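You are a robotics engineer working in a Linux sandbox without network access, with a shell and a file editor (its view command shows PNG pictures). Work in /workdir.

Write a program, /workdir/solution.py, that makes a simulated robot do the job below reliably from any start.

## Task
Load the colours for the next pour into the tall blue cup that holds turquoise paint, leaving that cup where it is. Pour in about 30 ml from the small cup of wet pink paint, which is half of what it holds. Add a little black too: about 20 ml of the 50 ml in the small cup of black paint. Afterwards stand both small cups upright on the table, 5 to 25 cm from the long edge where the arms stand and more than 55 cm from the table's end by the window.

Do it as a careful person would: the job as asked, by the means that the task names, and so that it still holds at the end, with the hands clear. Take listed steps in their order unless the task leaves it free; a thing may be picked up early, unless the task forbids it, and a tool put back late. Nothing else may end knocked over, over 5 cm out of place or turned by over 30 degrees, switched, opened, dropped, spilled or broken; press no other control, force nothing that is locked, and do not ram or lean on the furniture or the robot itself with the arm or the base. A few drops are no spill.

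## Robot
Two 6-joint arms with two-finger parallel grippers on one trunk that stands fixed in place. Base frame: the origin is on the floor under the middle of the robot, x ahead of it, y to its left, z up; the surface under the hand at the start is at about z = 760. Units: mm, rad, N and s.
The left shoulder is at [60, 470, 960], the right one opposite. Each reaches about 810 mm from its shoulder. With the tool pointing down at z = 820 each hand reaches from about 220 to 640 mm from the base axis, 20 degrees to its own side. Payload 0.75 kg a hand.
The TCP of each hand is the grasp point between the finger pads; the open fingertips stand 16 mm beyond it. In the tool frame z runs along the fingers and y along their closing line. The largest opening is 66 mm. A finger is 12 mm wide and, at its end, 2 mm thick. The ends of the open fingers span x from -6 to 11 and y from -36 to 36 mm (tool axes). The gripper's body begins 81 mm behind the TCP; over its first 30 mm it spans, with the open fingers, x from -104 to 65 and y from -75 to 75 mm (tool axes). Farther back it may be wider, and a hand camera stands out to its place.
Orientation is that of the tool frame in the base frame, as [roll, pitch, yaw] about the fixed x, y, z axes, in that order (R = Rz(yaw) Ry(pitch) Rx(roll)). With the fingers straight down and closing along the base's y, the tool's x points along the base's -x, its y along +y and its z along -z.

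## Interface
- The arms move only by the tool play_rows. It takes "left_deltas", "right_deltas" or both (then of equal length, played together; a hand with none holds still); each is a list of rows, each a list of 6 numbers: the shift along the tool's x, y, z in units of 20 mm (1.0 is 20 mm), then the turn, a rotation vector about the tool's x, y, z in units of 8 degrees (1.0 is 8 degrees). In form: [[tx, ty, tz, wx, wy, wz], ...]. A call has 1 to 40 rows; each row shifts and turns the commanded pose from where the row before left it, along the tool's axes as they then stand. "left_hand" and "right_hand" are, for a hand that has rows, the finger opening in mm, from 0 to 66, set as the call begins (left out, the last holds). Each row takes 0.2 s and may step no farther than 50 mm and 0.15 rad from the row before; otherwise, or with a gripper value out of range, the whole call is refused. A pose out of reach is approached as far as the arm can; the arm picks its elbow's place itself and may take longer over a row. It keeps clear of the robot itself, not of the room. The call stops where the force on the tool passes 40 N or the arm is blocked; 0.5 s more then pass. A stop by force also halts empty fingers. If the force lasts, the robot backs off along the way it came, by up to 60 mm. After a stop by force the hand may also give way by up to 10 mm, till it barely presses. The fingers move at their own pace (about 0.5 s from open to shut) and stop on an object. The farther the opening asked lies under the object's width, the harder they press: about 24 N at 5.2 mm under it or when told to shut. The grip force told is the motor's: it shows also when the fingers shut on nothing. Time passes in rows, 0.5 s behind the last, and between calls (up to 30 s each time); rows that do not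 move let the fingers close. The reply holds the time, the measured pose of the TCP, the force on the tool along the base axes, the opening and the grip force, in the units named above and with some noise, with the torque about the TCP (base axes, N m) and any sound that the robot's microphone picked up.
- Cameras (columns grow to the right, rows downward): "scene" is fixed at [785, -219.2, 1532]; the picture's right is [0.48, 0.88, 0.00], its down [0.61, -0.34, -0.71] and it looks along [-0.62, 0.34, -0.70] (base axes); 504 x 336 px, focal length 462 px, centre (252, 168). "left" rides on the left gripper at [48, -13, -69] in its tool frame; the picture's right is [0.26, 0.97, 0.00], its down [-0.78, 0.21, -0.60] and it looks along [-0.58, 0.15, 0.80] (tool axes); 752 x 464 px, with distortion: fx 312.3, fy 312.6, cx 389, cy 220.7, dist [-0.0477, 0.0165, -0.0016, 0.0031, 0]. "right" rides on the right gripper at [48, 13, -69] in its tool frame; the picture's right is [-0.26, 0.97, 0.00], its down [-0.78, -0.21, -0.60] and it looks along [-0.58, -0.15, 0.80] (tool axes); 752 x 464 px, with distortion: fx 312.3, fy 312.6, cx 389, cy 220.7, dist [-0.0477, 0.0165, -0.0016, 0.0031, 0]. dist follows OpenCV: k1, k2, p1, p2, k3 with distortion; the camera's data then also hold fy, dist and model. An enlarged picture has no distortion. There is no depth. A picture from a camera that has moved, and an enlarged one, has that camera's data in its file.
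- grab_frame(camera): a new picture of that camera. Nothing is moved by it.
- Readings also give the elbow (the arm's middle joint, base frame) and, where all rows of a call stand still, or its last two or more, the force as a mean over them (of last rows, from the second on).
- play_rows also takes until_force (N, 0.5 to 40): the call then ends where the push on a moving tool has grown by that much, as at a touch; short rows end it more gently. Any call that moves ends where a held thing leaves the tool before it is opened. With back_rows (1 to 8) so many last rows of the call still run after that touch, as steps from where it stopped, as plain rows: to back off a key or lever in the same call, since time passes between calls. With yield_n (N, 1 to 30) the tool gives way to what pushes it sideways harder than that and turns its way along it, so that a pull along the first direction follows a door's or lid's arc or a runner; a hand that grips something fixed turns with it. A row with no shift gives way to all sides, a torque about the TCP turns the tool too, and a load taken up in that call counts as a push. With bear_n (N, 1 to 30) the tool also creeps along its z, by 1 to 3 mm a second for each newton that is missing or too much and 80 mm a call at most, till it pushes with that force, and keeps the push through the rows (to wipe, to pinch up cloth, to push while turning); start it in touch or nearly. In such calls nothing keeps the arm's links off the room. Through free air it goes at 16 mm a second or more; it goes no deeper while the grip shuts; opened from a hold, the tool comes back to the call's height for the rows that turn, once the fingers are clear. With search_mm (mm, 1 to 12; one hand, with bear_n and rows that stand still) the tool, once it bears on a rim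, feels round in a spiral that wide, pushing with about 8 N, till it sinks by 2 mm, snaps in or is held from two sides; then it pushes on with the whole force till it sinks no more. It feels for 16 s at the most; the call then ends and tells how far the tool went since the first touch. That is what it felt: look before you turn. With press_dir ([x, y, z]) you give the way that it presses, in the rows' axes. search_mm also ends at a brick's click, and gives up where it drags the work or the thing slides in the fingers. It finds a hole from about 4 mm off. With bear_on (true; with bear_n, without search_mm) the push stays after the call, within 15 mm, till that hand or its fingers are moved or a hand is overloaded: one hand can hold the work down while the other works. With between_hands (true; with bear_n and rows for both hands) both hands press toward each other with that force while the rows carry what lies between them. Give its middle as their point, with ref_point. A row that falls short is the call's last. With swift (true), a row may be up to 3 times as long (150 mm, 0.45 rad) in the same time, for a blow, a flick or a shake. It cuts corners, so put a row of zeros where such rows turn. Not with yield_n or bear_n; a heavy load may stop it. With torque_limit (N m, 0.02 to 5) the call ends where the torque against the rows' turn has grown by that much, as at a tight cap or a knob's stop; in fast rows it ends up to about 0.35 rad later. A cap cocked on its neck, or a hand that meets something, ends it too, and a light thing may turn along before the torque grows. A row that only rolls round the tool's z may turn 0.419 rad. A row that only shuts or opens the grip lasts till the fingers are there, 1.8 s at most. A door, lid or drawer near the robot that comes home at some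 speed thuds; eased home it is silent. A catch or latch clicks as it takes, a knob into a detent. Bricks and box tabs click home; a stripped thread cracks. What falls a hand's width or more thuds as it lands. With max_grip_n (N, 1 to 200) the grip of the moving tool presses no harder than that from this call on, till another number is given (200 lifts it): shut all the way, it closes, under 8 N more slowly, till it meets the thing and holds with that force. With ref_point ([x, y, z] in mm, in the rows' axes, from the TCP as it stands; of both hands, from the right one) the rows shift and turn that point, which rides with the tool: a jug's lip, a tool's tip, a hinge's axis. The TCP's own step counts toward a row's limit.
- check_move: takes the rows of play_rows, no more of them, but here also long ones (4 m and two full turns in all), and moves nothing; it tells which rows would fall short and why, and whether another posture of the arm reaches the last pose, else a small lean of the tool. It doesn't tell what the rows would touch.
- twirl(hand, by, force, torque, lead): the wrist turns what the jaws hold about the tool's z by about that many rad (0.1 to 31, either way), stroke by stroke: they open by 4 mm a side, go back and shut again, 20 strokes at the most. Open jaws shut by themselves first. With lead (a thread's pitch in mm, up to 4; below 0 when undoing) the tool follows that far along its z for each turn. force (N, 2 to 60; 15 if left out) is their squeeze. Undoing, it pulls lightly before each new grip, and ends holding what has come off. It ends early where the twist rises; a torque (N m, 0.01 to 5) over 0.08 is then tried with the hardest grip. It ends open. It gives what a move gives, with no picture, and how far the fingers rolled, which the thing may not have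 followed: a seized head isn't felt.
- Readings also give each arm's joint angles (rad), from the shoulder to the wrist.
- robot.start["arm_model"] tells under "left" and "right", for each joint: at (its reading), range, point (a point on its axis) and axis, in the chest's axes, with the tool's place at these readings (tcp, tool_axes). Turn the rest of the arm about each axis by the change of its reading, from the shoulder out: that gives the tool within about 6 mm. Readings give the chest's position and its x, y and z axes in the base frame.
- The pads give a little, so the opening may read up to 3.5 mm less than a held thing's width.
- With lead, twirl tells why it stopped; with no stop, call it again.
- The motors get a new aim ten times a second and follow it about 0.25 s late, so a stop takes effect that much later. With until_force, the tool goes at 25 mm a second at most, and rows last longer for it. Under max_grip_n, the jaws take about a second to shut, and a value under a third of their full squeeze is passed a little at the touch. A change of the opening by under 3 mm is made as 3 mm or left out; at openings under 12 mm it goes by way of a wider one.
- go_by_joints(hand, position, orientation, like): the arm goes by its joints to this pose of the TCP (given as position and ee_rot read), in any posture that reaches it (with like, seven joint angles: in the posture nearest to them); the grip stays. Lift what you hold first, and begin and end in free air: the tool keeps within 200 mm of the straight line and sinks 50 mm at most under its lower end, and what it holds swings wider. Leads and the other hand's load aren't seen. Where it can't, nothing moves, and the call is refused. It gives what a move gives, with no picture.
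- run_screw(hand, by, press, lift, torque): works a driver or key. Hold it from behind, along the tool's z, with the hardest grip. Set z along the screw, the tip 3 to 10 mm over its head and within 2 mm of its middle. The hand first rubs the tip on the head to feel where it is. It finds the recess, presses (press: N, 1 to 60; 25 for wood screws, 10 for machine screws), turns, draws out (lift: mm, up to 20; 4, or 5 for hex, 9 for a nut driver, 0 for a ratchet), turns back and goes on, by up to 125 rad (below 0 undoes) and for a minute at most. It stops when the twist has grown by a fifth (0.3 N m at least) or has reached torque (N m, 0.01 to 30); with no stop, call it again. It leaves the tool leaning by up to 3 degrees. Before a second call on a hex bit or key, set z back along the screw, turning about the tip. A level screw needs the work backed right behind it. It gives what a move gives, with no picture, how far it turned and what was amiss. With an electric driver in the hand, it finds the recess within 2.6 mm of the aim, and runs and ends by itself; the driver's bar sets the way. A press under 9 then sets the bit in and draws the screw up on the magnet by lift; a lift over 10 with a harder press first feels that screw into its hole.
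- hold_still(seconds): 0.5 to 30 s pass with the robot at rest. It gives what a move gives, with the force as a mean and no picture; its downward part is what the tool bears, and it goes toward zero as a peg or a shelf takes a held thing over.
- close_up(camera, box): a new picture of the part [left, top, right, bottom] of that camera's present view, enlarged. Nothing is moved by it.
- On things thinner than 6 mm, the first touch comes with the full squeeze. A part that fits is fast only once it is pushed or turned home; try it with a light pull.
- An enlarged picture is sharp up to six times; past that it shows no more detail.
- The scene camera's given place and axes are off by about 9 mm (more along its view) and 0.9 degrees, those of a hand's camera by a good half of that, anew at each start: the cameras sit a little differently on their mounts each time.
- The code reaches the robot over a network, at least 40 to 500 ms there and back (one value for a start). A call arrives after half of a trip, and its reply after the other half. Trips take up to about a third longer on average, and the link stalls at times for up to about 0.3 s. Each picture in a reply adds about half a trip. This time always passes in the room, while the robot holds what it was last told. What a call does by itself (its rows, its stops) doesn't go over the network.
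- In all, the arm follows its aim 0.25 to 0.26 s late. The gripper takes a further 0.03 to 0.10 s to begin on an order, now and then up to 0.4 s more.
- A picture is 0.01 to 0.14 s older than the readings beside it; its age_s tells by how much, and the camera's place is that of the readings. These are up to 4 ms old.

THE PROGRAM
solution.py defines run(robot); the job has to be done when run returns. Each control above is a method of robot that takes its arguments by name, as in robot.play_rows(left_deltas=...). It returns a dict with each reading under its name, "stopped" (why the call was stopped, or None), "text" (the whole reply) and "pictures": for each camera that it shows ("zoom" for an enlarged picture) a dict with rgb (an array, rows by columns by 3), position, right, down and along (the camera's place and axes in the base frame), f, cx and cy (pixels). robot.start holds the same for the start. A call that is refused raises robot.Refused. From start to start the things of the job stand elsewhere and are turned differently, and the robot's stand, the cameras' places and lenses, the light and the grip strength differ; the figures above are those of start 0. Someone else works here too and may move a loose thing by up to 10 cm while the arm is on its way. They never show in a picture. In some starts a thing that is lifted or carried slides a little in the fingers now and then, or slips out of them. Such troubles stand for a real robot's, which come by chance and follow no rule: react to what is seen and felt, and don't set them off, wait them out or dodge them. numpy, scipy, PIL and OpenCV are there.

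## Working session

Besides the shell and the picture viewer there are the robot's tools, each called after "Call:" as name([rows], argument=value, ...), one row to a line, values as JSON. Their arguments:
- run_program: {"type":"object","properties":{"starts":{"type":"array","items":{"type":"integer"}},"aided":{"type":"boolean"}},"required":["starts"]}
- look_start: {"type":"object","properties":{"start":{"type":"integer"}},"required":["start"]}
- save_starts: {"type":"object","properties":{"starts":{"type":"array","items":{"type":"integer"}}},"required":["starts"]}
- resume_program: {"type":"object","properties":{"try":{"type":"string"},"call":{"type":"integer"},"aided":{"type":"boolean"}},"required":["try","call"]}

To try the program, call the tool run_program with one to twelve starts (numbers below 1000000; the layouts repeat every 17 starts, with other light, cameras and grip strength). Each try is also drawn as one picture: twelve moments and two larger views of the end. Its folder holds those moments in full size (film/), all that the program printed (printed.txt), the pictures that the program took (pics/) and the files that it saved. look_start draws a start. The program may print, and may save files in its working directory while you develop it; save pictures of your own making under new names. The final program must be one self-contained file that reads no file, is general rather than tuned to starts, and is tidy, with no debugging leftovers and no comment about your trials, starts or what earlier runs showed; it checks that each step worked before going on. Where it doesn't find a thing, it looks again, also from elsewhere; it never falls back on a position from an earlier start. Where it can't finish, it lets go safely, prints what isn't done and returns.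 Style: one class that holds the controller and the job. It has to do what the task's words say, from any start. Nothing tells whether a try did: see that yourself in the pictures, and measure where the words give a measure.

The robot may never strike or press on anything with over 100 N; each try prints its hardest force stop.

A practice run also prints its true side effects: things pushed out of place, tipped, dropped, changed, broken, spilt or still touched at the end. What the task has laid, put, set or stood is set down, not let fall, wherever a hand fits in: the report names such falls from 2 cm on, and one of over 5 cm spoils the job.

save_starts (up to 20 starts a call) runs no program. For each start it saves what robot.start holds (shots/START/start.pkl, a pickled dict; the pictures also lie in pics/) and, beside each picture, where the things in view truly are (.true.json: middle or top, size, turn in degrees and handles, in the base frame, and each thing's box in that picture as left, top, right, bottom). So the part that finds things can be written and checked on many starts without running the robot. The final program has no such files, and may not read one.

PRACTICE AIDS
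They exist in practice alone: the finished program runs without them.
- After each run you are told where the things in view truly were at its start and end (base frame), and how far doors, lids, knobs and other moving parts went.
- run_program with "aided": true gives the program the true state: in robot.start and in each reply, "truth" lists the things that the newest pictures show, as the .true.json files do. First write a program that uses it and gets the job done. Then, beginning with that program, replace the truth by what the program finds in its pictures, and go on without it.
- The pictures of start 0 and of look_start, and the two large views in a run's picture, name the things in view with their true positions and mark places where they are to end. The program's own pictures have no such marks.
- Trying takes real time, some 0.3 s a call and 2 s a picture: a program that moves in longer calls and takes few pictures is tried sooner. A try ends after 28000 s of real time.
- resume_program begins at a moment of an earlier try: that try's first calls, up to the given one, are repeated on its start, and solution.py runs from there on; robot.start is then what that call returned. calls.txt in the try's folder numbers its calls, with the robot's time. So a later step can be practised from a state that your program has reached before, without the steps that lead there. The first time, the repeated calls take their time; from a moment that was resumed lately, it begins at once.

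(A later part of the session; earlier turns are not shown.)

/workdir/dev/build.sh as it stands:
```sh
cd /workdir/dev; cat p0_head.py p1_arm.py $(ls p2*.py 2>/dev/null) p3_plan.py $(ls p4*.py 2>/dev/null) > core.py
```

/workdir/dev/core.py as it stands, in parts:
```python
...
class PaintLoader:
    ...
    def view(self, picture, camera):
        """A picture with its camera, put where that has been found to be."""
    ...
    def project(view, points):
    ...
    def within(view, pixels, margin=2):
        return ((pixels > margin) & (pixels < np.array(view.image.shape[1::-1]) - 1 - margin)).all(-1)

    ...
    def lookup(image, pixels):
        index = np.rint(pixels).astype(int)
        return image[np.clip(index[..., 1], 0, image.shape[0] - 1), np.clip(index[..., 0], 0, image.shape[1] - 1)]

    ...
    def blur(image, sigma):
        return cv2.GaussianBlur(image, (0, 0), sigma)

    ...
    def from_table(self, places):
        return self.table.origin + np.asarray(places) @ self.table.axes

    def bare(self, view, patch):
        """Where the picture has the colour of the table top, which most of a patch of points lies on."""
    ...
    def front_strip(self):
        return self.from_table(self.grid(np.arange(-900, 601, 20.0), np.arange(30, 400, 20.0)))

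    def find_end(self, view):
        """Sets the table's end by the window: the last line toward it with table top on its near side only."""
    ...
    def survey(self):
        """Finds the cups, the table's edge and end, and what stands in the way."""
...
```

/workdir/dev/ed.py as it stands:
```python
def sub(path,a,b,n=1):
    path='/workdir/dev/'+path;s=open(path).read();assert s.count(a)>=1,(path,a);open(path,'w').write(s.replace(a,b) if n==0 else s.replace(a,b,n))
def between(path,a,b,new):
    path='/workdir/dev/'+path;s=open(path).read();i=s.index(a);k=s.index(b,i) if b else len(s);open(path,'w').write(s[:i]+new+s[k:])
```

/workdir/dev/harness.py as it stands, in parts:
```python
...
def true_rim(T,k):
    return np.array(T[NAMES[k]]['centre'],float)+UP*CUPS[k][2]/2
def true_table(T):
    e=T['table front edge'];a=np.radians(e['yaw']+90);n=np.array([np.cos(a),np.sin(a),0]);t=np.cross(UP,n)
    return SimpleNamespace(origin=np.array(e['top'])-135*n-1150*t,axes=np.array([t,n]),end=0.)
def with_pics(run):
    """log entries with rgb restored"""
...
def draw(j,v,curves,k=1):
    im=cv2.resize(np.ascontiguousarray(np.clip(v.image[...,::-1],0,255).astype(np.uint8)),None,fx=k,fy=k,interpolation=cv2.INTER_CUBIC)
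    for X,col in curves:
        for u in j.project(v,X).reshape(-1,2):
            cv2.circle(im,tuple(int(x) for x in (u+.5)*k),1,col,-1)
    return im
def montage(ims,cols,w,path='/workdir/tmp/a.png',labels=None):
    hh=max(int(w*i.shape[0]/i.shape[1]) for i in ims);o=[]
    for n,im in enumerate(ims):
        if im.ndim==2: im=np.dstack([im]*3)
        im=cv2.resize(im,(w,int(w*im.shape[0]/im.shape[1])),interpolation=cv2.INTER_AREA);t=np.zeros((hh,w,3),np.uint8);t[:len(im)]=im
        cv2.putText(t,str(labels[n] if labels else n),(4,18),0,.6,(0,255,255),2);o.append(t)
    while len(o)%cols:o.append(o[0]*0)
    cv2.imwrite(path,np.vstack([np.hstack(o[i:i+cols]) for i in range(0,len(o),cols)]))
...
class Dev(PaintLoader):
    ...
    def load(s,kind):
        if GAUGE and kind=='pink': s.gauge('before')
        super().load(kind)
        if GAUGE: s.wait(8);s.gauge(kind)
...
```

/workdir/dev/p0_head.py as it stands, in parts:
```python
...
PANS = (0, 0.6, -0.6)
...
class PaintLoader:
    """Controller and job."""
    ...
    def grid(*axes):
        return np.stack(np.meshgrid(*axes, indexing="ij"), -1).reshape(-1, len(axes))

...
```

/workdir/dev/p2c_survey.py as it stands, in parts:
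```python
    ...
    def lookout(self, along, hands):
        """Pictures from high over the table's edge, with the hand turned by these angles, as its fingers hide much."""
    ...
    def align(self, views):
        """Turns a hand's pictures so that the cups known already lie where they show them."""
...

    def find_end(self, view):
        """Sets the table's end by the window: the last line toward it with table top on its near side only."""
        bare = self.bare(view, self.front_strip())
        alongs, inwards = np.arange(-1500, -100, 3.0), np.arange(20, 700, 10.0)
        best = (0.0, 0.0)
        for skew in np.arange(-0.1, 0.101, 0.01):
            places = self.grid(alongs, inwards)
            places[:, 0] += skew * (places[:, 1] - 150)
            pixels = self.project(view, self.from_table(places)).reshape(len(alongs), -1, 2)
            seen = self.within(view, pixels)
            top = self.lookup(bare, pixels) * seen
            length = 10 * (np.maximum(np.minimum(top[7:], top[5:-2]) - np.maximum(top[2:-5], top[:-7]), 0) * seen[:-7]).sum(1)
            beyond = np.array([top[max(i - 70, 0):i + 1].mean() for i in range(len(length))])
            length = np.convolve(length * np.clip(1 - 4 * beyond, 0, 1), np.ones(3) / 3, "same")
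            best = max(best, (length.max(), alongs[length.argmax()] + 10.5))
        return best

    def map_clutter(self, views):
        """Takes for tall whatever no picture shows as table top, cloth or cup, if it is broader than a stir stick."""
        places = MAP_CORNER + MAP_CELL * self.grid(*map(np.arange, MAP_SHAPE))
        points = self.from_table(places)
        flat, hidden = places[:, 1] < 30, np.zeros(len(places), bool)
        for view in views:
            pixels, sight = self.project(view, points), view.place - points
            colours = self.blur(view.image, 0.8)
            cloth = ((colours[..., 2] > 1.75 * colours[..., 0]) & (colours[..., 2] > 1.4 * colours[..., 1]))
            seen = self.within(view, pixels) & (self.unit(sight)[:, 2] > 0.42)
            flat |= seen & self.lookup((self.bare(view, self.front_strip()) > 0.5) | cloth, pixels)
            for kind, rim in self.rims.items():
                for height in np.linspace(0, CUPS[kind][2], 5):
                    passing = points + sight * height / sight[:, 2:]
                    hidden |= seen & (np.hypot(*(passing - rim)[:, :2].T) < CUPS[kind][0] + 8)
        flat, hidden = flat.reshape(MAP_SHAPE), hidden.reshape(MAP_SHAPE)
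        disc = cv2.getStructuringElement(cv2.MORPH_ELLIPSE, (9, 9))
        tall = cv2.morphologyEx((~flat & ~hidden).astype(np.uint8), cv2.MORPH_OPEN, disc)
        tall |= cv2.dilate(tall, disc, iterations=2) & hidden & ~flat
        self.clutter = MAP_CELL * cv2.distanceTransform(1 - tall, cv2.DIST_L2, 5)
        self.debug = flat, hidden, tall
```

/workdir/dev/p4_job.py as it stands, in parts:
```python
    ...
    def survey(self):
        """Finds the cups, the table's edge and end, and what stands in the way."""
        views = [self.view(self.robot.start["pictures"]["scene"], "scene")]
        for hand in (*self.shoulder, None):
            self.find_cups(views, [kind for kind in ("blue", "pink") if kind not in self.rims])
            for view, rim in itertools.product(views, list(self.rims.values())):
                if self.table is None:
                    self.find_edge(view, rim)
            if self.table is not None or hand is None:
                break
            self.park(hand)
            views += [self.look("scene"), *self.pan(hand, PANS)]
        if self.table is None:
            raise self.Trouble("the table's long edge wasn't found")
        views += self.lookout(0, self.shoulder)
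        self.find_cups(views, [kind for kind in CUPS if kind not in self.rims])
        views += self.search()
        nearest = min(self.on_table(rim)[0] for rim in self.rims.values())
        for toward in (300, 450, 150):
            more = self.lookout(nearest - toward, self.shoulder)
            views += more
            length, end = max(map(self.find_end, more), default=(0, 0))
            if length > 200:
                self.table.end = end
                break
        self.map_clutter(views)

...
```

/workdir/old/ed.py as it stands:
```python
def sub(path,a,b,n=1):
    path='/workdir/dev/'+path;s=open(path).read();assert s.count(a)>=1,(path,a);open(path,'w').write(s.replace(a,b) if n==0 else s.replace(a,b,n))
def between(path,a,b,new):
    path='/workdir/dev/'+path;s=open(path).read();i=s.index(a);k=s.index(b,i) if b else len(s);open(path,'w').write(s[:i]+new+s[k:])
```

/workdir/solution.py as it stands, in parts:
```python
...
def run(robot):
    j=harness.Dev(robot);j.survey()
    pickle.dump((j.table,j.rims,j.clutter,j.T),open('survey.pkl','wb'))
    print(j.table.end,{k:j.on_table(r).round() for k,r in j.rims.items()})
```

Call:
run_program(starts=[17,18,19,20,21,22,23,24,25], aided=true)

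```text
start 17: the program ran to its end; ended at 24 s after 14 calls; force stops 0; side effects: none; picture: runs/012_start17/film.png
truly, at the start (base frame, mm): used cup with dried pink paint middle [337.0, 358.0, 790.0], turned -115.0 degrees; blue rinsing cup middle [447.0, 109.0, 815.0], turned 21.0 degrees; table front edge top [405.0, 500.0, 760.0], turned -90.0 degrees; small paint cup middle [337.0, -91.0, 788.0], turned -13.0 degrees; black paint bottle nozzle cap middle [627.0, 200.0, 978.0], turned -105.0 degrees; black paint bottle middle [627.0, 200.0, 864.0], turned -105.0 degrees
truly, at the end (base frame, mm): used cup with dried pink paint middle [337.0, 358.0, 790.0], turned -115.0 degrees; blue rinsing cup middle [447.0, 109.0, 815.0], turned 21.0 degrees; table front edge top [405.0, 500.0, 760.0], turned -90.0 degrees; small paint cup middle [337.0, -91.0, 788.0], turned -13.0 degrees; microfibre cloth middle [401.0, -431.0, 762.0], its own corners [[245.0, -262.0, 740.0], [246.0, -585.0, 737.0], [556.0, -593.0, 763.0], [558.0, -270.0, 765.0]], 100% lying open
-736.5 {'blue': array([  0., 182.]), 'pink': array([252.,  70.]), 'white': array([-61., 369.]), 'black': array([-197.,   73.])}

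start 18: the program ran to its end; ended at 22 s after 14 calls; force stops 0; side effects: none; picture: runs/012_start18/film.png
truly, at the start (base frame, mm): used cup with dried pink paint middle [377.0, 145.0, 790.0], turned 150.0 degrees; blue rinsing cup middle [505.0, 43.0, 815.0], turned -48.0 degrees; table front edge top [405.0, 400.0, 760.0], turned -90.0 degrees; small paint cup middle [399.0, -89.0, 788.0], turned 147.0 degrees; black paint bottle nozzle cap middle [674.0, 100.0, 978.0], turned -105.0 degrees; black paint bottle middle [674.0, 100.0, 864.0], turned -105.0 degrees
truly, at the end (base frame, mm): used cup with dried pink paint middle [377.0, 145.0, 790.0], turned 150.0 degrees; blue rinsing cup middle [505.0, 43.0, 815.0], turned -48.0 degrees; table front edge top [405.0, 400.0, 760.0], turned -90.0 degrees; small paint cup middle [399.0, -89.0, 788.0], turned 147.0 degrees; microfibre cloth middle [401.0, -531.0, 762.0], its own corners [[245.0, -362.0, 740.0], [246.0, -685.0, 737.0], [556.0, -693.0, 763.0], [558.0, -370.0, 765.0]], 100% lying open
-790.5 {'blue': array([ -0., 240.]), 'pink': array([101., 110.]), 'white': array([-97., 390.]), 'black': array([-133.,  143.])}

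start 19: the program ran to its end; ended at 21 s after 13 calls; force stops 0; side effects: none; picture: runs/012_start19/film.png
truly, at the start (base frame, mm): used cup with dried pink paint middle [643.0, -363.0, 790.0], turned -55.0 degrees; blue rinsing cup middle [484.0, -600.0, 815.0], turned -153.0 degrees; table front edge top [781.0, -286.0, 760.0], turned -135.0 degrees; small paint cup middle [373.0, -559.0, 788.0], turned 155.0 degrees
truly, at the end (base frame, mm): used cup with dried pink paint middle [643.0, -363.0, 790.0], turned -55.0 degrees; blue rinsing cup middle [484.0, -600.0, 815.0], turned -153.0 degrees; table front edge top [781.0, -286.0, 760.0], turned -135.0 degrees; small paint cup middle [373.0, -559.0, 788.0], turned 155.0 degrees
-700.5 {'blue': array([  0., 142.]), 'pink': array([272.,  92.]), 'black': array([-58.,  41.])}

start 20: the program ran to its end; ended at 23 s after 14 calls; force stops 0; side effects: none; picture: runs/012_start20/film.png
truly, at the start (base frame, mm): used cup with dried pink paint middle [480.0, 265.0, 790.0], turned 0.0 degrees; blue rinsing cup middle [444.0, 142.0, 815.0], turned -54.0 degrees; table front edge top [405.0, 500.0, 760.0], turned -90.0 degrees; small paint cup middle [312.0, -60.0, 788.0], turned 130.0 degrees; black paint bottle nozzle cap middle [609.0, 200.0, 978.0], turned -105.0 degrees; black paint bottle middle [609.0, 200.0, 864.0], turned -105.0 degrees
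truly, at the end (base frame, mm): used cup with dried pink paint middle [480.0, 265.0, 790.0], turned 0.0 degrees; blue rinsing cup middle [444.0, 142.0, 815.0], turned -54.0 degrees; table front edge top [405.0, 500.0, 760.0], turned -90.0 degrees; small paint cup middle [312.0, -60.0, 788.0], turned 130.0 degrees; microfibre cloth middle [401.0, -431.0, 762.0], its own corners [[245.0, -262.0, 740.0], [245.0, -585.0, 737.0], [556.0, -593.0, 763.0], [558.0, -270.0, 765.0]], 100% lying open; black paint bottle nozzle cap middle [609.0, 200.0, 978.0], turned -105.0 degrees
-766.5 {'blue': array([  0., 176.]), 'pink': array([123., 212.]), 'black': array([-198.,   45.])}

start 21: the program ran to its end; ended at 24 s after 14 calls; force stops 0; side effects: none; picture: runs/012_start21/film.png
truly, at the start (base frame, mm): used cup with dried pink paint middle [381.0, 348.0, 790.0], turned 18.0 degrees; blue rinsing cup middle [353.0, 210.0, 815.0], turned -86.0 degrees; table front edge top [355.0, 550.0, 760.0], turned -90.0 degrees; small paint cup middle [308.0, -79.0, 788.0], turned -151.0 degrees; microfibre cloth middle [351.0, -381.0, 762.0], its own corners [[195.0, -212.0, 740.0], [196.0, -535.0, 737.0], [506.0, -543.0, 763.0], [508.0, -220.0, 765.0]], 100% lying open; kitchen scale tare button middle [564.0, -495.0, 779.0], slid to -0.0 (shut 0.0, open 2.0); black paint bottle nozzle cap middle [551.0, 250.0, 978.0], turned -105.0 degrees; kitchen scale middle [650.0, -440.0, 769.0], turned -90.0 degrees; sponge middle [564.0, -268.0, 776.0]; black paint bottle middle [551.0, 250.0, 864.0], turned -105.0 degrees
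truly, at the end (base frame, mm): used cup with dried pink paint middle [381.0, 348.0, 790.0], turned 18.0 degrees; blue rinsing cup middle [353.0, 210.0, 815.0], turned -86.0 degrees; table front edge top [355.0, 550.0, 760.0], turned -90.0 degrees; small paint cup middle [308.0, -79.0, 788.0], turned -151.0 degrees; black paint bottle nozzle cap middle [551.0, 250.0, 978.0], turned -105.0 degrees; microfibre cloth middle [351.0, -381.0, 762.0], its own corners [[195.0, -212.0, 740.0], [196.0, -535.0, 737.0], [506.0, -543.0, 763.0], [508.0, -220.0, 765.0]], 100% lying open; black paint bottle middle [551.0, 250.0, 864.0], turned -105.0 degrees
truly, parts that move: kitchen scale tare button slides from 0 (shut) to 2 (open) mm: -0 at the start, -0 to -0 on the way, -0 at the end
-796.5 {'blue': array([  0., 122.]), 'pink': array([143., 146.]), 'black': array([-306.,   78.])}

start 22: the program ran to its end; ended at 23 s after 14 calls; force stops 0; side effects: none; picture: runs/012_start22/film.png
truly, at the start (base frame, mm): used cup with dried pink paint middle [418.0, 341.0, 790.0], turned 66.0 degrees; blue rinsing cup middle [514.0, 98.0, 815.0], turned 29.0 degrees; table front edge top [405.0, 500.0, 760.0], turned -90.0 degrees; small paint cup middle [331.0, 18.0, 788.0], turned -178.0 degrees; black paint bottle nozzle cap middle [643.0, 200.0, 978.0], turned -105.0 degrees; black paint bottle middle [643.0, 200.0, 864.0], turned -105.0 degrees
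truly, at the end (base frame, mm): used cup with dried pink paint middle [418.0, 341.0, 790.0], turned 66.0 degrees; blue rinsing cup middle [514.0, 98.0, 815.0], turned 29.0 degrees; table front edge top [405.0, 500.0, 760.0], turned -90.0 degrees; small paint cup middle [331.0, 18.0, 788.0], turned -178.0 degrees; microfibre cloth middle [401.0, -431.0, 762.0], its own corners [[245.0, -262.0, 740.0], [246.0, -585.0, 737.0], [556.0, -593.0, 763.0], [558.0, -270.0, 765.0]], 100% lying open
-730.5 {'blue': array([ -0., 242.]), 'pink': array([244., 145.]), 'white': array([-53., 372.]), 'black': array([-80.,  49.])}

start 23: the program ran to its end; ended at 22 s after 13 calls; force stops 0; side effects: none; picture: runs/012_start23/film.png
truly, at the start (base frame, mm): used cup with dried pink paint middle [473.0, 148.0, 790.0], turned -67.0 degrees; blue rinsing cup middle [532.0, -52.0, 815.0], turned -164.0 degrees; table front edge top [455.0, 350.0, 760.0], turned -90.0 degrees; small paint cup middle [500.0, -189.0, 788.0], turned -162.0 degrees
truly, at the end (base frame, mm): used cup with dried pink paint middle [473.0, 148.0, 790.0], turned -67.0 degrees; blue rinsing cup middle [532.0, -52.0, 815.0], turned -164.0 degrees; table front edge top [455.0, 350.0, 760.0], turned -90.0 degrees; small paint cup middle [500.0, -189.0, 788.0], turned -162.0 degrees; microfibre cloth middle [451.0, -581.0, 762.0], its own corners [[295.0, -412.0, 740.0], [296.0, -735.0, 737.0], [606.0, -743.0, 763.0], [608.0, -420.0, 765.0]], 100% lying open
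-751.5 {'blue': array([  0., 210.]), 'pink': array([198., 152.]), 'white': array([-61., 379.]), 'black': array([-142.,  180.])}

start 24: the program ran to its end; ended at 31 s after 20 calls; force stops 0; side effects: none; picture: runs/012_start24/film.png
truly, at the start (base frame, mm): used cup with dried pink paint middle [425.0, 310.0, 790.0], turned -137.0 degrees; blue rinsing cup middle [500.0, 118.0, 815.0], turned -133.0 degrees; table front edge top [405.0, 500.0, 760.0], turned -90.0 degrees; small paint cup middle [301.0, -34.0, 788.0], turned 169.0 degrees; black paint bottle nozzle cap middle [700.0, 280.0, 978.0], turned -105.0 degrees; black paint bottle middle [700.0, 280.0, 864.0], turned -105.0 degrees; white mixing cup middle [650.0, 40.0, 808.0], turned -90.0 degrees
truly, at the end (base frame, mm): used cup with dried pink paint middle [425.0, 310.0, 790.0], turned -137.0 degrees; blue rinsing cup middle [500.0, 118.0, 815.0], turned -133.0 degrees; table front edge top [405.0, 500.0, 760.0], turned -90.0 degrees; small paint cup middle [301.0, -34.0, 788.0], turned 169.0 degrees; microfibre cloth middle [401.0, -431.0, 762.0], its own corners [[245.0, -262.0, 740.0], [246.0, -585.0, 737.0], [556.0, -593.0, 763.0], [558.0, -270.0, 765.0]], 100% lying open
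-730.5 {'blue': array([ -0., 232.]), 'pink': array([193., 159.]), 'white': array([-84., 389.]), 'black': array([-148.,   26.])}

start 25: the program ran to its end; ended at 29 s after 14 calls; force stops 0; side effects: none; picture: runs/012_start25/film.png
truly, at the start (base frame, mm): used cup with dried pink paint middle [384.0, 176.0, 790.0], turned 46.0 degrees; blue rinsing cup middle [527.0, 77.0, 815.0], turned -64.0 degrees; table front edge top [405.0, 500.0, 760.0], turned -90.0 degrees; small paint cup middle [436.0, -44.0, 788.0], turned 169.0 degrees; black paint bottle nozzle cap middle [749.0, 200.0, 978.0], turned -105.0 degrees; white mixing cup middle [650.0, 40.0, 808.0], turned -90.0 degrees
truly, at the end (base frame, mm): used cup with dried pink paint middle [384.0, 176.0, 790.0], turned 46.0 degrees; blue rinsing cup middle [527.0, 77.0, 815.0], turned -64.0 degrees; table front edge top [405.0, 500.0, 760.0], turned -90.0 degrees; small paint cup middle [436.0, -44.0, 788.0], turned 169.0 degrees; microfibre cloth middle [401.0, -431.0, 762.0], its own corners [[245.0, -262.0, 740.0], [246.0, -585.0, 737.0], [556.0, -593.0, 763.0], [558.0, -270.0, 765.0]], 100% lying open
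-691.5 {'blue': array([  0., 262.]), 'pink': array([103., 117.]), 'white': array([-35., 387.]), 'black': array([-122.,  159.])}
```

Call:
run_program(starts=[26,27,28,29,30,31,32,33], aided=true)

```text
start 26: the program ran to its end; ended at 26 s after 14 calls; force stops 0; side effects: none; picture: runs/013_start26/film.png
truly, at the start (base frame, mm): used cup with dried pink paint middle [528.0, 178.0, 790.0], turned -95.0 degrees; blue rinsing cup middle [487.0, 65.0, 815.0], turned 150.0 degrees; table front edge top [405.0, 400.0, 760.0], turned -90.0 degrees; small paint cup middle [325.0, -79.0, 788.0], turned 6.0 degrees; black paint bottle nozzle cap middle [648.0, 100.0, 978.0], turned -105.0 degrees; black paint bottle middle [648.0, 100.0, 864.0], turned -105.0 degrees
truly, at the end (base frame, mm): used cup with dried pink paint middle [528.0, 178.0, 790.0], turned -95.0 degrees; blue rinsing cup middle [487.0, 65.0, 815.0], turned 150.0 degrees; table front edge top [405.0, 400.0, 760.0], turned -90.0 degrees; small paint cup middle [325.0, -79.0, 788.0], turned 6.0 degrees; microfibre cloth middle [401.0, -531.0, 762.0], its own corners [[245.0, -362.0, 740.0], [246.0, -685.0, 737.0], [556.0, -693.0, 763.0], [558.0, -370.0, 765.0]], 100% lying open
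-817.5 {'blue': array([  0., 220.]), 'pink': array([108., 259.]), 'black': array([-150.,   61.])}

start 27: the program ran to its end; ended at 23 s after 14 calls; force stops 0; side effects: none; picture: runs/013_start27/film.png
truly, at the start (base frame, mm): used cup with dried pink paint middle [427.0, 215.0, 790.0], turned -156.0 degrees; blue rinsing cup middle [420.0, 60.0, 815.0], turned 134.0 degrees; table front edge top [405.0, 500.0, 760.0], turned -90.0 degrees; small paint cup middle [346.0, -97.0, 788.0], turned -3.0 degrees; black paint bottle nozzle cap middle [650.0, 200.0, 978.0], turned -105.0 degrees; black paint bottle middle [650.0, 200.0, 864.0], turned -105.0 degrees
truly, at the end (base frame, mm): used cup with dried pink paint middle [427.0, 215.0, 790.0], turned -156.0 degrees; blue rinsing cup middle [420.0, 60.0, 815.0], turned 134.0 degrees; table front edge top [405.0, 500.0, 760.0], turned -90.0 degrees; small paint cup middle [346.0, -97.0, 788.0], turned -3.0 degrees; microfibre cloth middle [401.0, -431.0, 762.0], its own corners [[245.0, -262.0, 740.0], [245.0, -585.0, 737.0], [556.0, -593.0, 763.0], [558.0, -270.0, 765.0]], 100% lying open
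-721.5 {'blue': array([  0., 146.]), 'pink': array([153., 152.]), 'black': array([-169.,   72.])}

start 28: the program ran to its end; ended at 25 s after 14 calls; force stops 0; side effects: none; picture: runs/013_start28/film.png
truly, at the start (base frame, mm): used cup with dried pink paint middle [453.0, 290.0, 790.0], turned 85.0 degrees; blue rinsing cup middle [340.0, 165.0, 815.0], turned 66.0 degrees; table front edge top [355.0, 550.0, 760.0], turned -90.0 degrees; small paint cup middle [307.0, -33.0, 788.0], turned -123.0 degrees; black paint bottle nozzle cap middle [581.0, 250.0, 978.0], turned -105.0 degrees; black paint bottle middle [581.0, 250.0, 864.0], turned -105.0 degrees; white mixing cup middle [600.0, 90.0, 808.0], turned -90.0 degrees; wooden stir stick middle [580.0, -20.0, 761.0], turned -8.0 degrees; wooden stir stick middle [590.0, -60.0, 761.0], turned 5.0 degrees
truly, at the end (base frame, mm): used cup with dried pink paint middle [453.0, 290.0, 790.0], turned 85.0 degrees; blue rinsing cup middle [340.0, 165.0, 815.0], turned 66.0 degrees; table front edge top [355.0, 550.0, 760.0], turned -90.0 degrees; small paint cup middle [307.0, -33.0, 788.0], turned -123.0 degrees; black paint bottle nozzle cap middle [581.0, 250.0, 978.0], turned -105.0 degrees; microfibre cloth middle [351.0, -381.0, 762.0], its own corners [[195.0, -212.0, 740.0], [195.0, -535.0, 737.0], [506.0, -543.0, 763.0], [508.0, -220.0, 765.0]], 100% lying open; black paint bottle middle [581.0, 250.0, 864.0], turned -105.0 degrees
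truly, parts that move: kitchen scale tare button slides from 0 (shut) to 2 (open) mm: -0 at the start, -0 to -0 on the way, -0 at the end
-742.5 {'blue': array([ -0., 122.]), 'pink': array([123., 230.]), 'white': array([-62., 381.]), 'black': array([-201.,  100.])}

start 29: the program ran to its end; ended at 22 s after 14 calls; force stops 0; side effects: none; picture: runs/013_start29/film.png
truly, at the start (base frame, mm): used cup with dried pink paint middle [399.0, 149.0, 790.0], turned 48.0 degrees; blue rinsing cup middle [422.0, 10.0, 815.0], turned 134.0 degrees; small paint cup middle [359.0, -113.0, 788.0], turned -151.0 degrees; black paint bottle nozzle cap middle [655.0, 100.0, 978.0], turned -105.0 degrees; black paint bottle middle [655.0, 100.0, 864.0], turned -105.0 degrees
truly, at the end (base frame, mm): used cup with dried pink paint middle [399.0, 149.0, 790.0], turned 48.0 degrees; blue rinsing cup middle [422.0, 10.0, 815.0], turned 134.0 degrees; table front edge top [455.0, 400.0, 760.0], turned -90.0 degrees; small paint cup middle [359.0, -113.0, 788.0], turned -151.0 degrees; microfibre cloth middle [451.0, -531.0, 762.0], its own corners [[295.0, -362.0, 740.0], [295.0, -685.0, 737.0], [606.0, -693.0, 763.0], [608.0, -370.0, 765.0]], 100% lying open
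-373.5 {'blue': array([  0., 108.]), 'pink': array([139.,  81.]), 'white': array([-61., 373.]), 'black': array([-122.,   47.])}

start 30: the program ran to its end; ended at 22 s after 14 calls; force stops 0; side effects: none; picture: runs/013_start30/film.png
truly, at the start (base frame, mm): used cup with dried pink paint middle [439.0, 157.0, 790.0], turned -42.0 degrees; blue rinsing cup middle [481.0, 31.0, 815.0], turned -19.0 degrees; table front edge top [355.0, 450.0, 760.0], turned -90.0 degrees; small paint cup middle [403.0, -89.0, 788.0], turned 140.0 degrees; black paint bottle nozzle cap middle [693.0, 150.0, 978.0], turned -105.0 degrees; white mixing cup middle [600.0, -10.0, 808.0], turned -90.0 degrees; wooden stir stick middle [580.0, -120.0, 761.0], turned -8.0 degrees
truly, at the end (base frame, mm): used cup with dried pink paint middle [439.0, 157.0, 790.0], turned -42.0 degrees; blue rinsing cup middle [481.0, 31.0, 815.0], turned -19.0 degrees; table front edge top [355.0, 450.0, 760.0], turned -90.0 degrees; small paint cup middle [403.0, -89.0, 788.0], turned 140.0 degrees; microfibre cloth middle [351.0, -481.0, 762.0], its own corners [[195.0, -312.0, 740.0], [195.0, -635.0, 737.0], [506.0, -643.0, 763.0], [508.0, -320.0, 765.0]], 100% lying open
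-718.5 {'blue': array([  0., 258.]), 'pink': array([129., 217.]), 'white': array([-41., 387.]), 'black': array([-126.,  173.])}

start 31: the program ran to its end; ended at 20 s after 13 calls; force stops 0; side effects: none; picture: runs/013_start31/film.png
truly, at the start (base frame, mm): used cup with dried pink paint middle [361.0, 80.0, 790.0], turned -134.0 degrees; blue rinsing cup middle [517.0, -45.0, 815.0], turned 155.0 degrees; table front edge top [455.0, 350.0, 760.0], turned -90.0 degrees; small paint cup middle [461.0, -201.0, 788.0], turned 112.0 degrees
truly, at the end (base frame, mm): used cup with dried pink paint middle [361.0, 80.0, 790.0], turned -134.0 degrees; blue rinsing cup middle [517.0, -45.0, 815.0], turned 155.0 degrees; table front edge top [455.0, 350.0, 760.0], turned -90.0 degrees; small paint cup middle [461.0, -201.0, 788.0], turned 112.0 degrees; microfibre cloth middle [451.0, -581.0, 762.0], its own corners [[295.0, -412.0, 740.0], [296.0, -735.0, 737.0], [606.0, -743.0, 763.0], [608.0, -420.0, 765.0]], 100% lying open
-736.5 {'blue': array([  0., 200.]), 'pink': array([124.,  45.]), 'white': array([-59., 376.]), 'black': array([-159.,  148.])}

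start 32: the program ran to its end; ended at 21 s after 14 calls; force stops 0; side effects: none; picture: runs/013_start32/film.png
truly, at the start (base frame, mm): used cup with dried pink paint middle [326.0, 87.0, 790.0], turned -77.0 degrees; blue rinsing cup middle [438.0, 94.0, 815.0], turned -177.0 degrees; table front edge top [355.0, 350.0, 760.0], turned -90.0 degrees; small paint cup middle [410.0, -159.0, 788.0], turned -49.0 degrees; black paint bottle nozzle cap middle [650.0, 111.0, 978.0], turned -105.0 degrees; white mixing cup middle [600.0, -110.0, 808.0], turned -90.0 degrees; black paint bottle middle [650.0, 111.0, 864.0], turned -105.0 degrees
truly, at the end (base frame, mm): used cup with dried pink paint middle [326.0, 87.0, 790.0], turned -77.0 degrees; blue rinsing cup middle [438.0, 94.0, 815.0], turned -177.0 degrees; table front edge top [355.0, 350.0, 760.0], turned -90.0 degrees; small paint cup middle [410.0, -159.0, 788.0], turned -49.0 degrees; microfibre cloth middle [351.0, -581.0, 762.0], its own corners [[195.0, -412.0, 740.0], [195.0, -735.0, 737.0], [506.0, -743.0, 763.0], [508.0, -420.0, 765.0]], 100% lying open
-883.5 {'blue': array([  0., 224.]), 'pink': array([ -7., 108.]), 'white': array([-207.,  391.]), 'black': array([-258.,  197.])}

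start 33: the program ran to its end; ended at 24 s after 14 calls; force stops 0; side effects: none; picture: runs/013_start33/film.png
truly, at the start (base frame, mm): used cup with dried pink paint middle [416.0, 448.0, 790.0], turned -46.0 degrees; blue rinsing cup middle [472.0, 117.0, 815.0], turned -103.0 degrees; table front edge top [405.0, 500.0, 760.0], turned -90.0 degrees; small paint cup middle [340.0, -74.0, 788.0], turned 70.0 degrees; black paint bottle nozzle cap middle [700.0, 276.0, 978.0], turned -105.0 degrees
truly, at the end (base frame, mm): used cup with dried pink paint middle [416.0, 448.0, 790.0], turned -46.0 degrees; blue rinsing cup middle [472.0, 117.0, 815.0], turned -103.0 degrees; table front edge top [405.0, 500.0, 760.0], turned -90.0 degrees; small paint cup middle [340.0, -74.0, 788.0], turned 70.0 degrees; microfibre cloth middle [401.0, -431.0, 762.0], its own corners [[245.0, -262.0, 740.0], [245.0, -585.0, 737.0], [556.0, -593.0, 763.0], [558.0, -270.0, 765.0]], 100% lying open
-745.5 {'blue': array([  0., 202.]), 'pink': array([326., 151.]), 'white': array([-82., 379.]), 'black': array([-190.,   69.])}
```

```bash
cd /workdir; cat > tmp/e1.py <<'E'
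import sys;sys.path.insert(0,'/workdir/dev')
from harness import *
L=with_pics('013_start29');j=PaintLoader(SimpleNamespace(start=L[0][3]));j.table,j.rims,j.clutter,T=pickle.load(open('runs/013_start29/survey.pkl','rb'));ims=[]
for n,nm,kw,d in L:
    j.state.update(d)
    if nm=='grab_frame' and n>7:
        v=j.view(d['pictures'][kw['camera']],kw['camera']);l,e=j.find_end(v);print(n,l,e)
        ims.append(draw(j,v,[(j.from_table(j.grid([e],np.arange(0,700,10.))),(0,255,255))]));ims.append(np.uint8(255*j.bare(v,j.front_strip())))
montage(ims,2,700)
E
python3 tmp/e1.py
```

```text
10 193.66735839843747 -754.5
12 199.7988739013672 -388.5
14 193.87735493977863 -388.5
```

View /workdir/tmp/a.png

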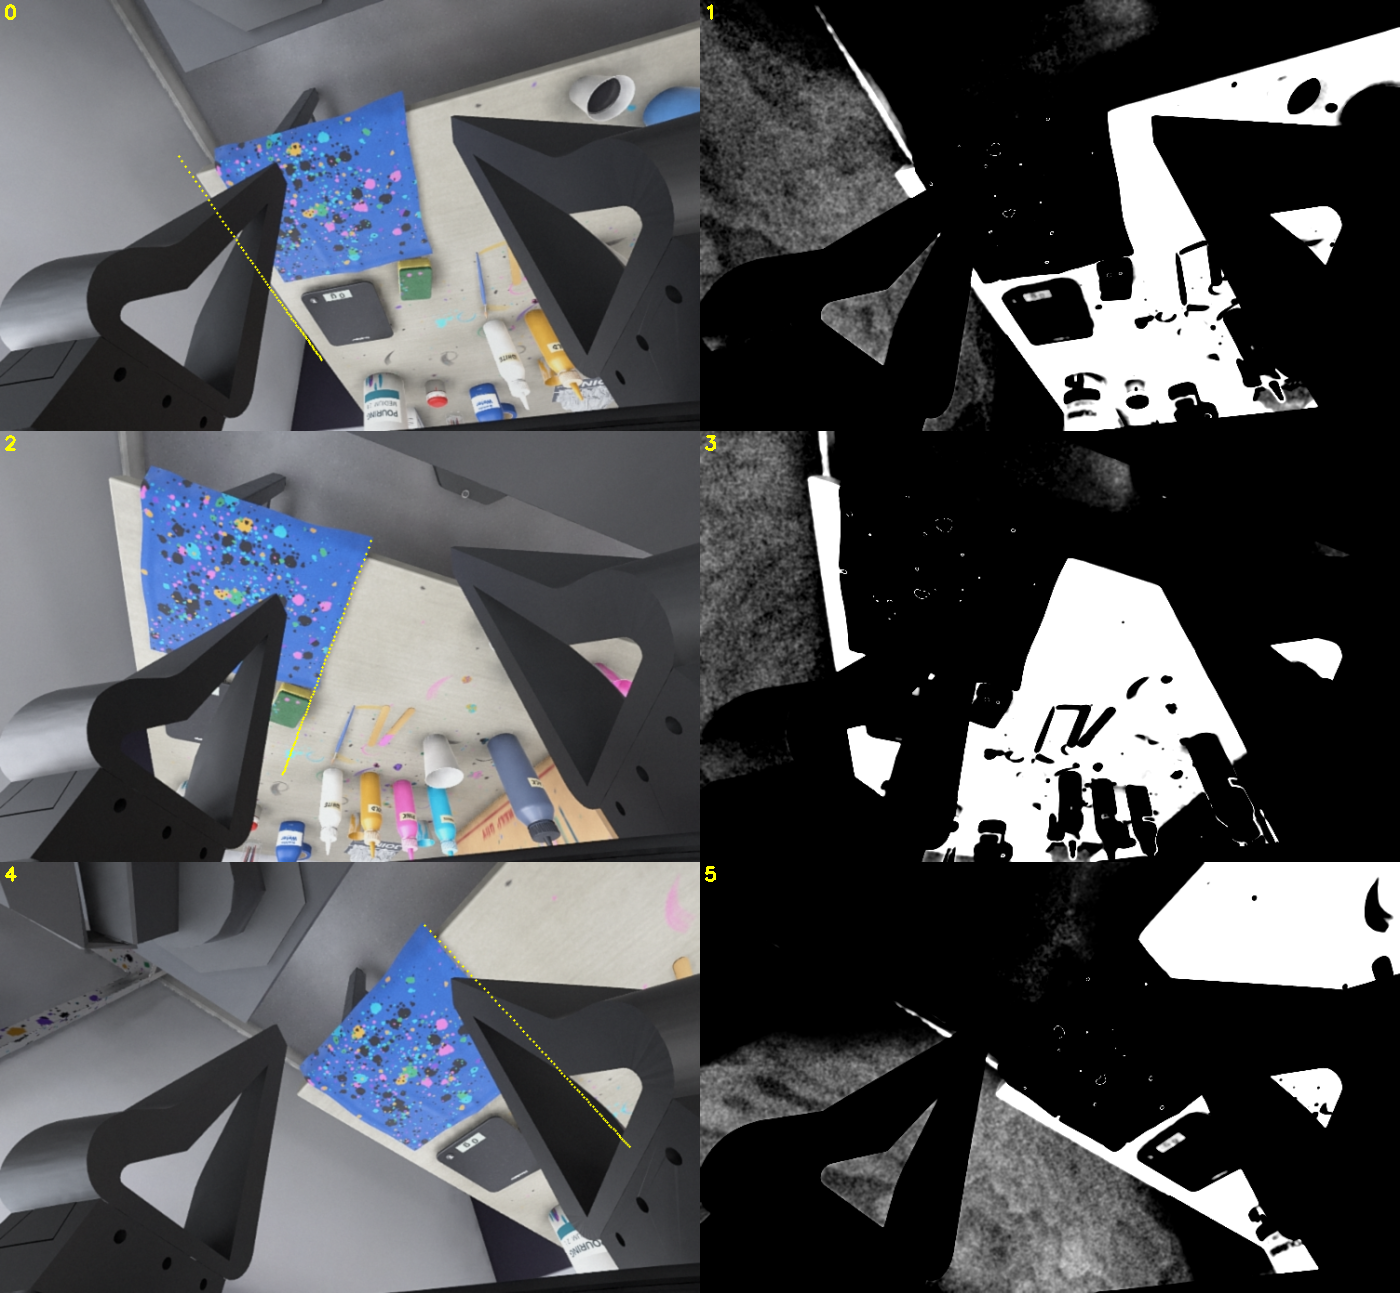

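```bash
cd /workdir/dev; python3 - <<'E'
from ed import *
between('p2c_survey.py','    def find_end','    def map_clutter','''    def flat(self, view):
        """Where the picture shows the table top or the blue cloth on it."""
        r, g, b = np.moveaxis(self.blur(view.image, 0.8), -1, 0)
        cloth = cv2.morphologyEx(((b > 1.75 * r) & (b > 1.4 * g)).astype(np.uint8), cv2.MORPH_CLOSE, np.ones((9, 9)))
        return (self.bare(view, self.front_strip()) > 0.7) | (cloth > 0)

    def find_end(self, views):
        """Sets the table's end by the window: the longest line across the table with no more of it beyond."""
        alongs, inwards = np.arange(-1500, -100, 3.0), np.arange(20, 700, 10.0)
        flats, best = [self.flat(view) for view in views], (200.0, None)
        for skew in np.arange(-0.1, 0.101, 0.01):
            places = self.grid(alongs, inwards)
            places[:, 0] += skew * (places[:, 1] - 150)
            pixels = [self.project(view, self.from_table(places)).reshape(len(alongs), -1, 2) for view in views]
            seen = np.array([self.within(*pair) for pair in zip(views, pixels)])
            top = np.array([self.lookup(*pair) for pair in zip(flats, pixels)]) & seen
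            lengths = 10 * (top[:, 7:] & top[:, 5:-2] & ~top[:, 2:-5] & ~top[:, :-7] & seen[:, :-7]).sum(-1)
            beyond = np.convolve(top.any(0).mean(-1), np.append(np.zeros(10), np.ones(60) / 60))[:lengths.shape[1]]
            for length in lengths * np.clip(1 - 4 * beyond, 0, 1):
                length = np.convolve(length, np.ones(3) / 3, "same")
                if length.max() > best[0]:
                    best = (length.max(), alongs[length.argmax()] + 10.5)
        self.table.end = best[1]
        self.debug = best

''')
sub('p2c_survey.py','''            colours = self.blur(view.image, 0.8)
            cloth = ((colours[..., 2] > 1.75 * colours[..., 0]) & (colours[..., 2] > 1.4 * colours[..., 1]))
''','')
sub('p2c_survey.py','self.lookup((self.bare(view, self.front_strip()) > 0.5) | cloth, pixels)','self.lookup(self.flat(view), pixels)')
sub('p4_job.py','''            more = self.lookout(nearest - toward, self.shoulder)
            views += more
            length, end = max(map(self.find_end, more), default=(0, 0))
            if length > 200:
                self.table.end = end
                break
''','''            views += self.lookout(nearest - toward, self.shoulder)
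            self.find_end(views[-len(PANS):])
            if self.table.end is not None:
                break
''')
E
sh build.sh; cat > ../tmp/e2.py <<'E'
import sys;sys.path.insert(0,'/workdir/dev')
from harness import *
from multiprocessing import Pool
cv2.setNumThreads(1)
def one(run):
    L=with_pics(run);j=PaintLoader(SimpleNamespace(start=L[0][3]));j.table,j.rims,old,T=pickle.load(open(run+'/survey.pkl','rb'));V=[j.view(L[0][3]['pictures']['scene'],'scene')];G=[];e0=j.table.end
    for n,nm,kw,d in L:
        j.state.update(d)
        if nm=='go_by_joints': G.append([])
        if nm=='grab_frame' and kw['camera']!='scene':
            v=j.view(d['pictures'][kw['camera']],kw['camera']);G[-1].append(v)
    G=[j.align(g) for g in G if g];j.find_end(G[-1]);o=j.debug
    j.map_clutter(V+sum(G,[]));pickle.dump((j.table,j.rims,j.clutter,T),open(run+'/survey2.pkl','wb'))
    tt=true_table(T);te=-((true_rim(T,'blue')-tt.origin)@tt.axes[0])
    flat,hid,tall=j.debug;im=np.dstack([hid*255,flat*120,tall*255]).astype(np.uint8).transpose(1,0,2)[::-1,::-1]
    return f'{run[-7:]} len {o[0]:.0f} end {o[1]} old {e0} true {te:.0f}',np.ascontiguousarray(im)
with Pool(2) as p: R=p.map(one,sorted(glob.glob('/workdir/runs/01[23]_*')))
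for r in R: print(r[0])
montage([r[1] for r in R],4,480,labels=[r[0][5:7] for r in R])
E
cd ..; python3 tmp/e2.py
```

```text
start17 len 603 end -727.5 old -736.5 true -759
start18 len 593 end -790.5 old -790.5 true -793
start19 len 530 end -706.5 old -700.5 true -718
start20 len 610 end -763.5 old -766.5 true -792
start21 len 614 end -799.5 old -796.5 true -810
start22 len 600 end -718.5 old -730.5 true -748
start23 len 600 end -748.5 old -751.5 true -748
start24 len 200 end None old -730.5 true -768
start25 len 200 end None old -691.5 true -727
start26 len 573 end -805.5 old -817.5 true -815
start27 len 462 end -730.5 old -721.5 true -710
start28 len 580 end -751.5 old -742.5 true -765
start29 len 561 end -721.5 old -373.5 true -760
start30 len 583 end -721.5 old -718.5 true -731
start31 len 576 end -742.5 old -736.5 true -755
start32 len 573 end -889.5 old -883.5 true -894
start33 len 607 end -745.5 old -745.5 true -767
```

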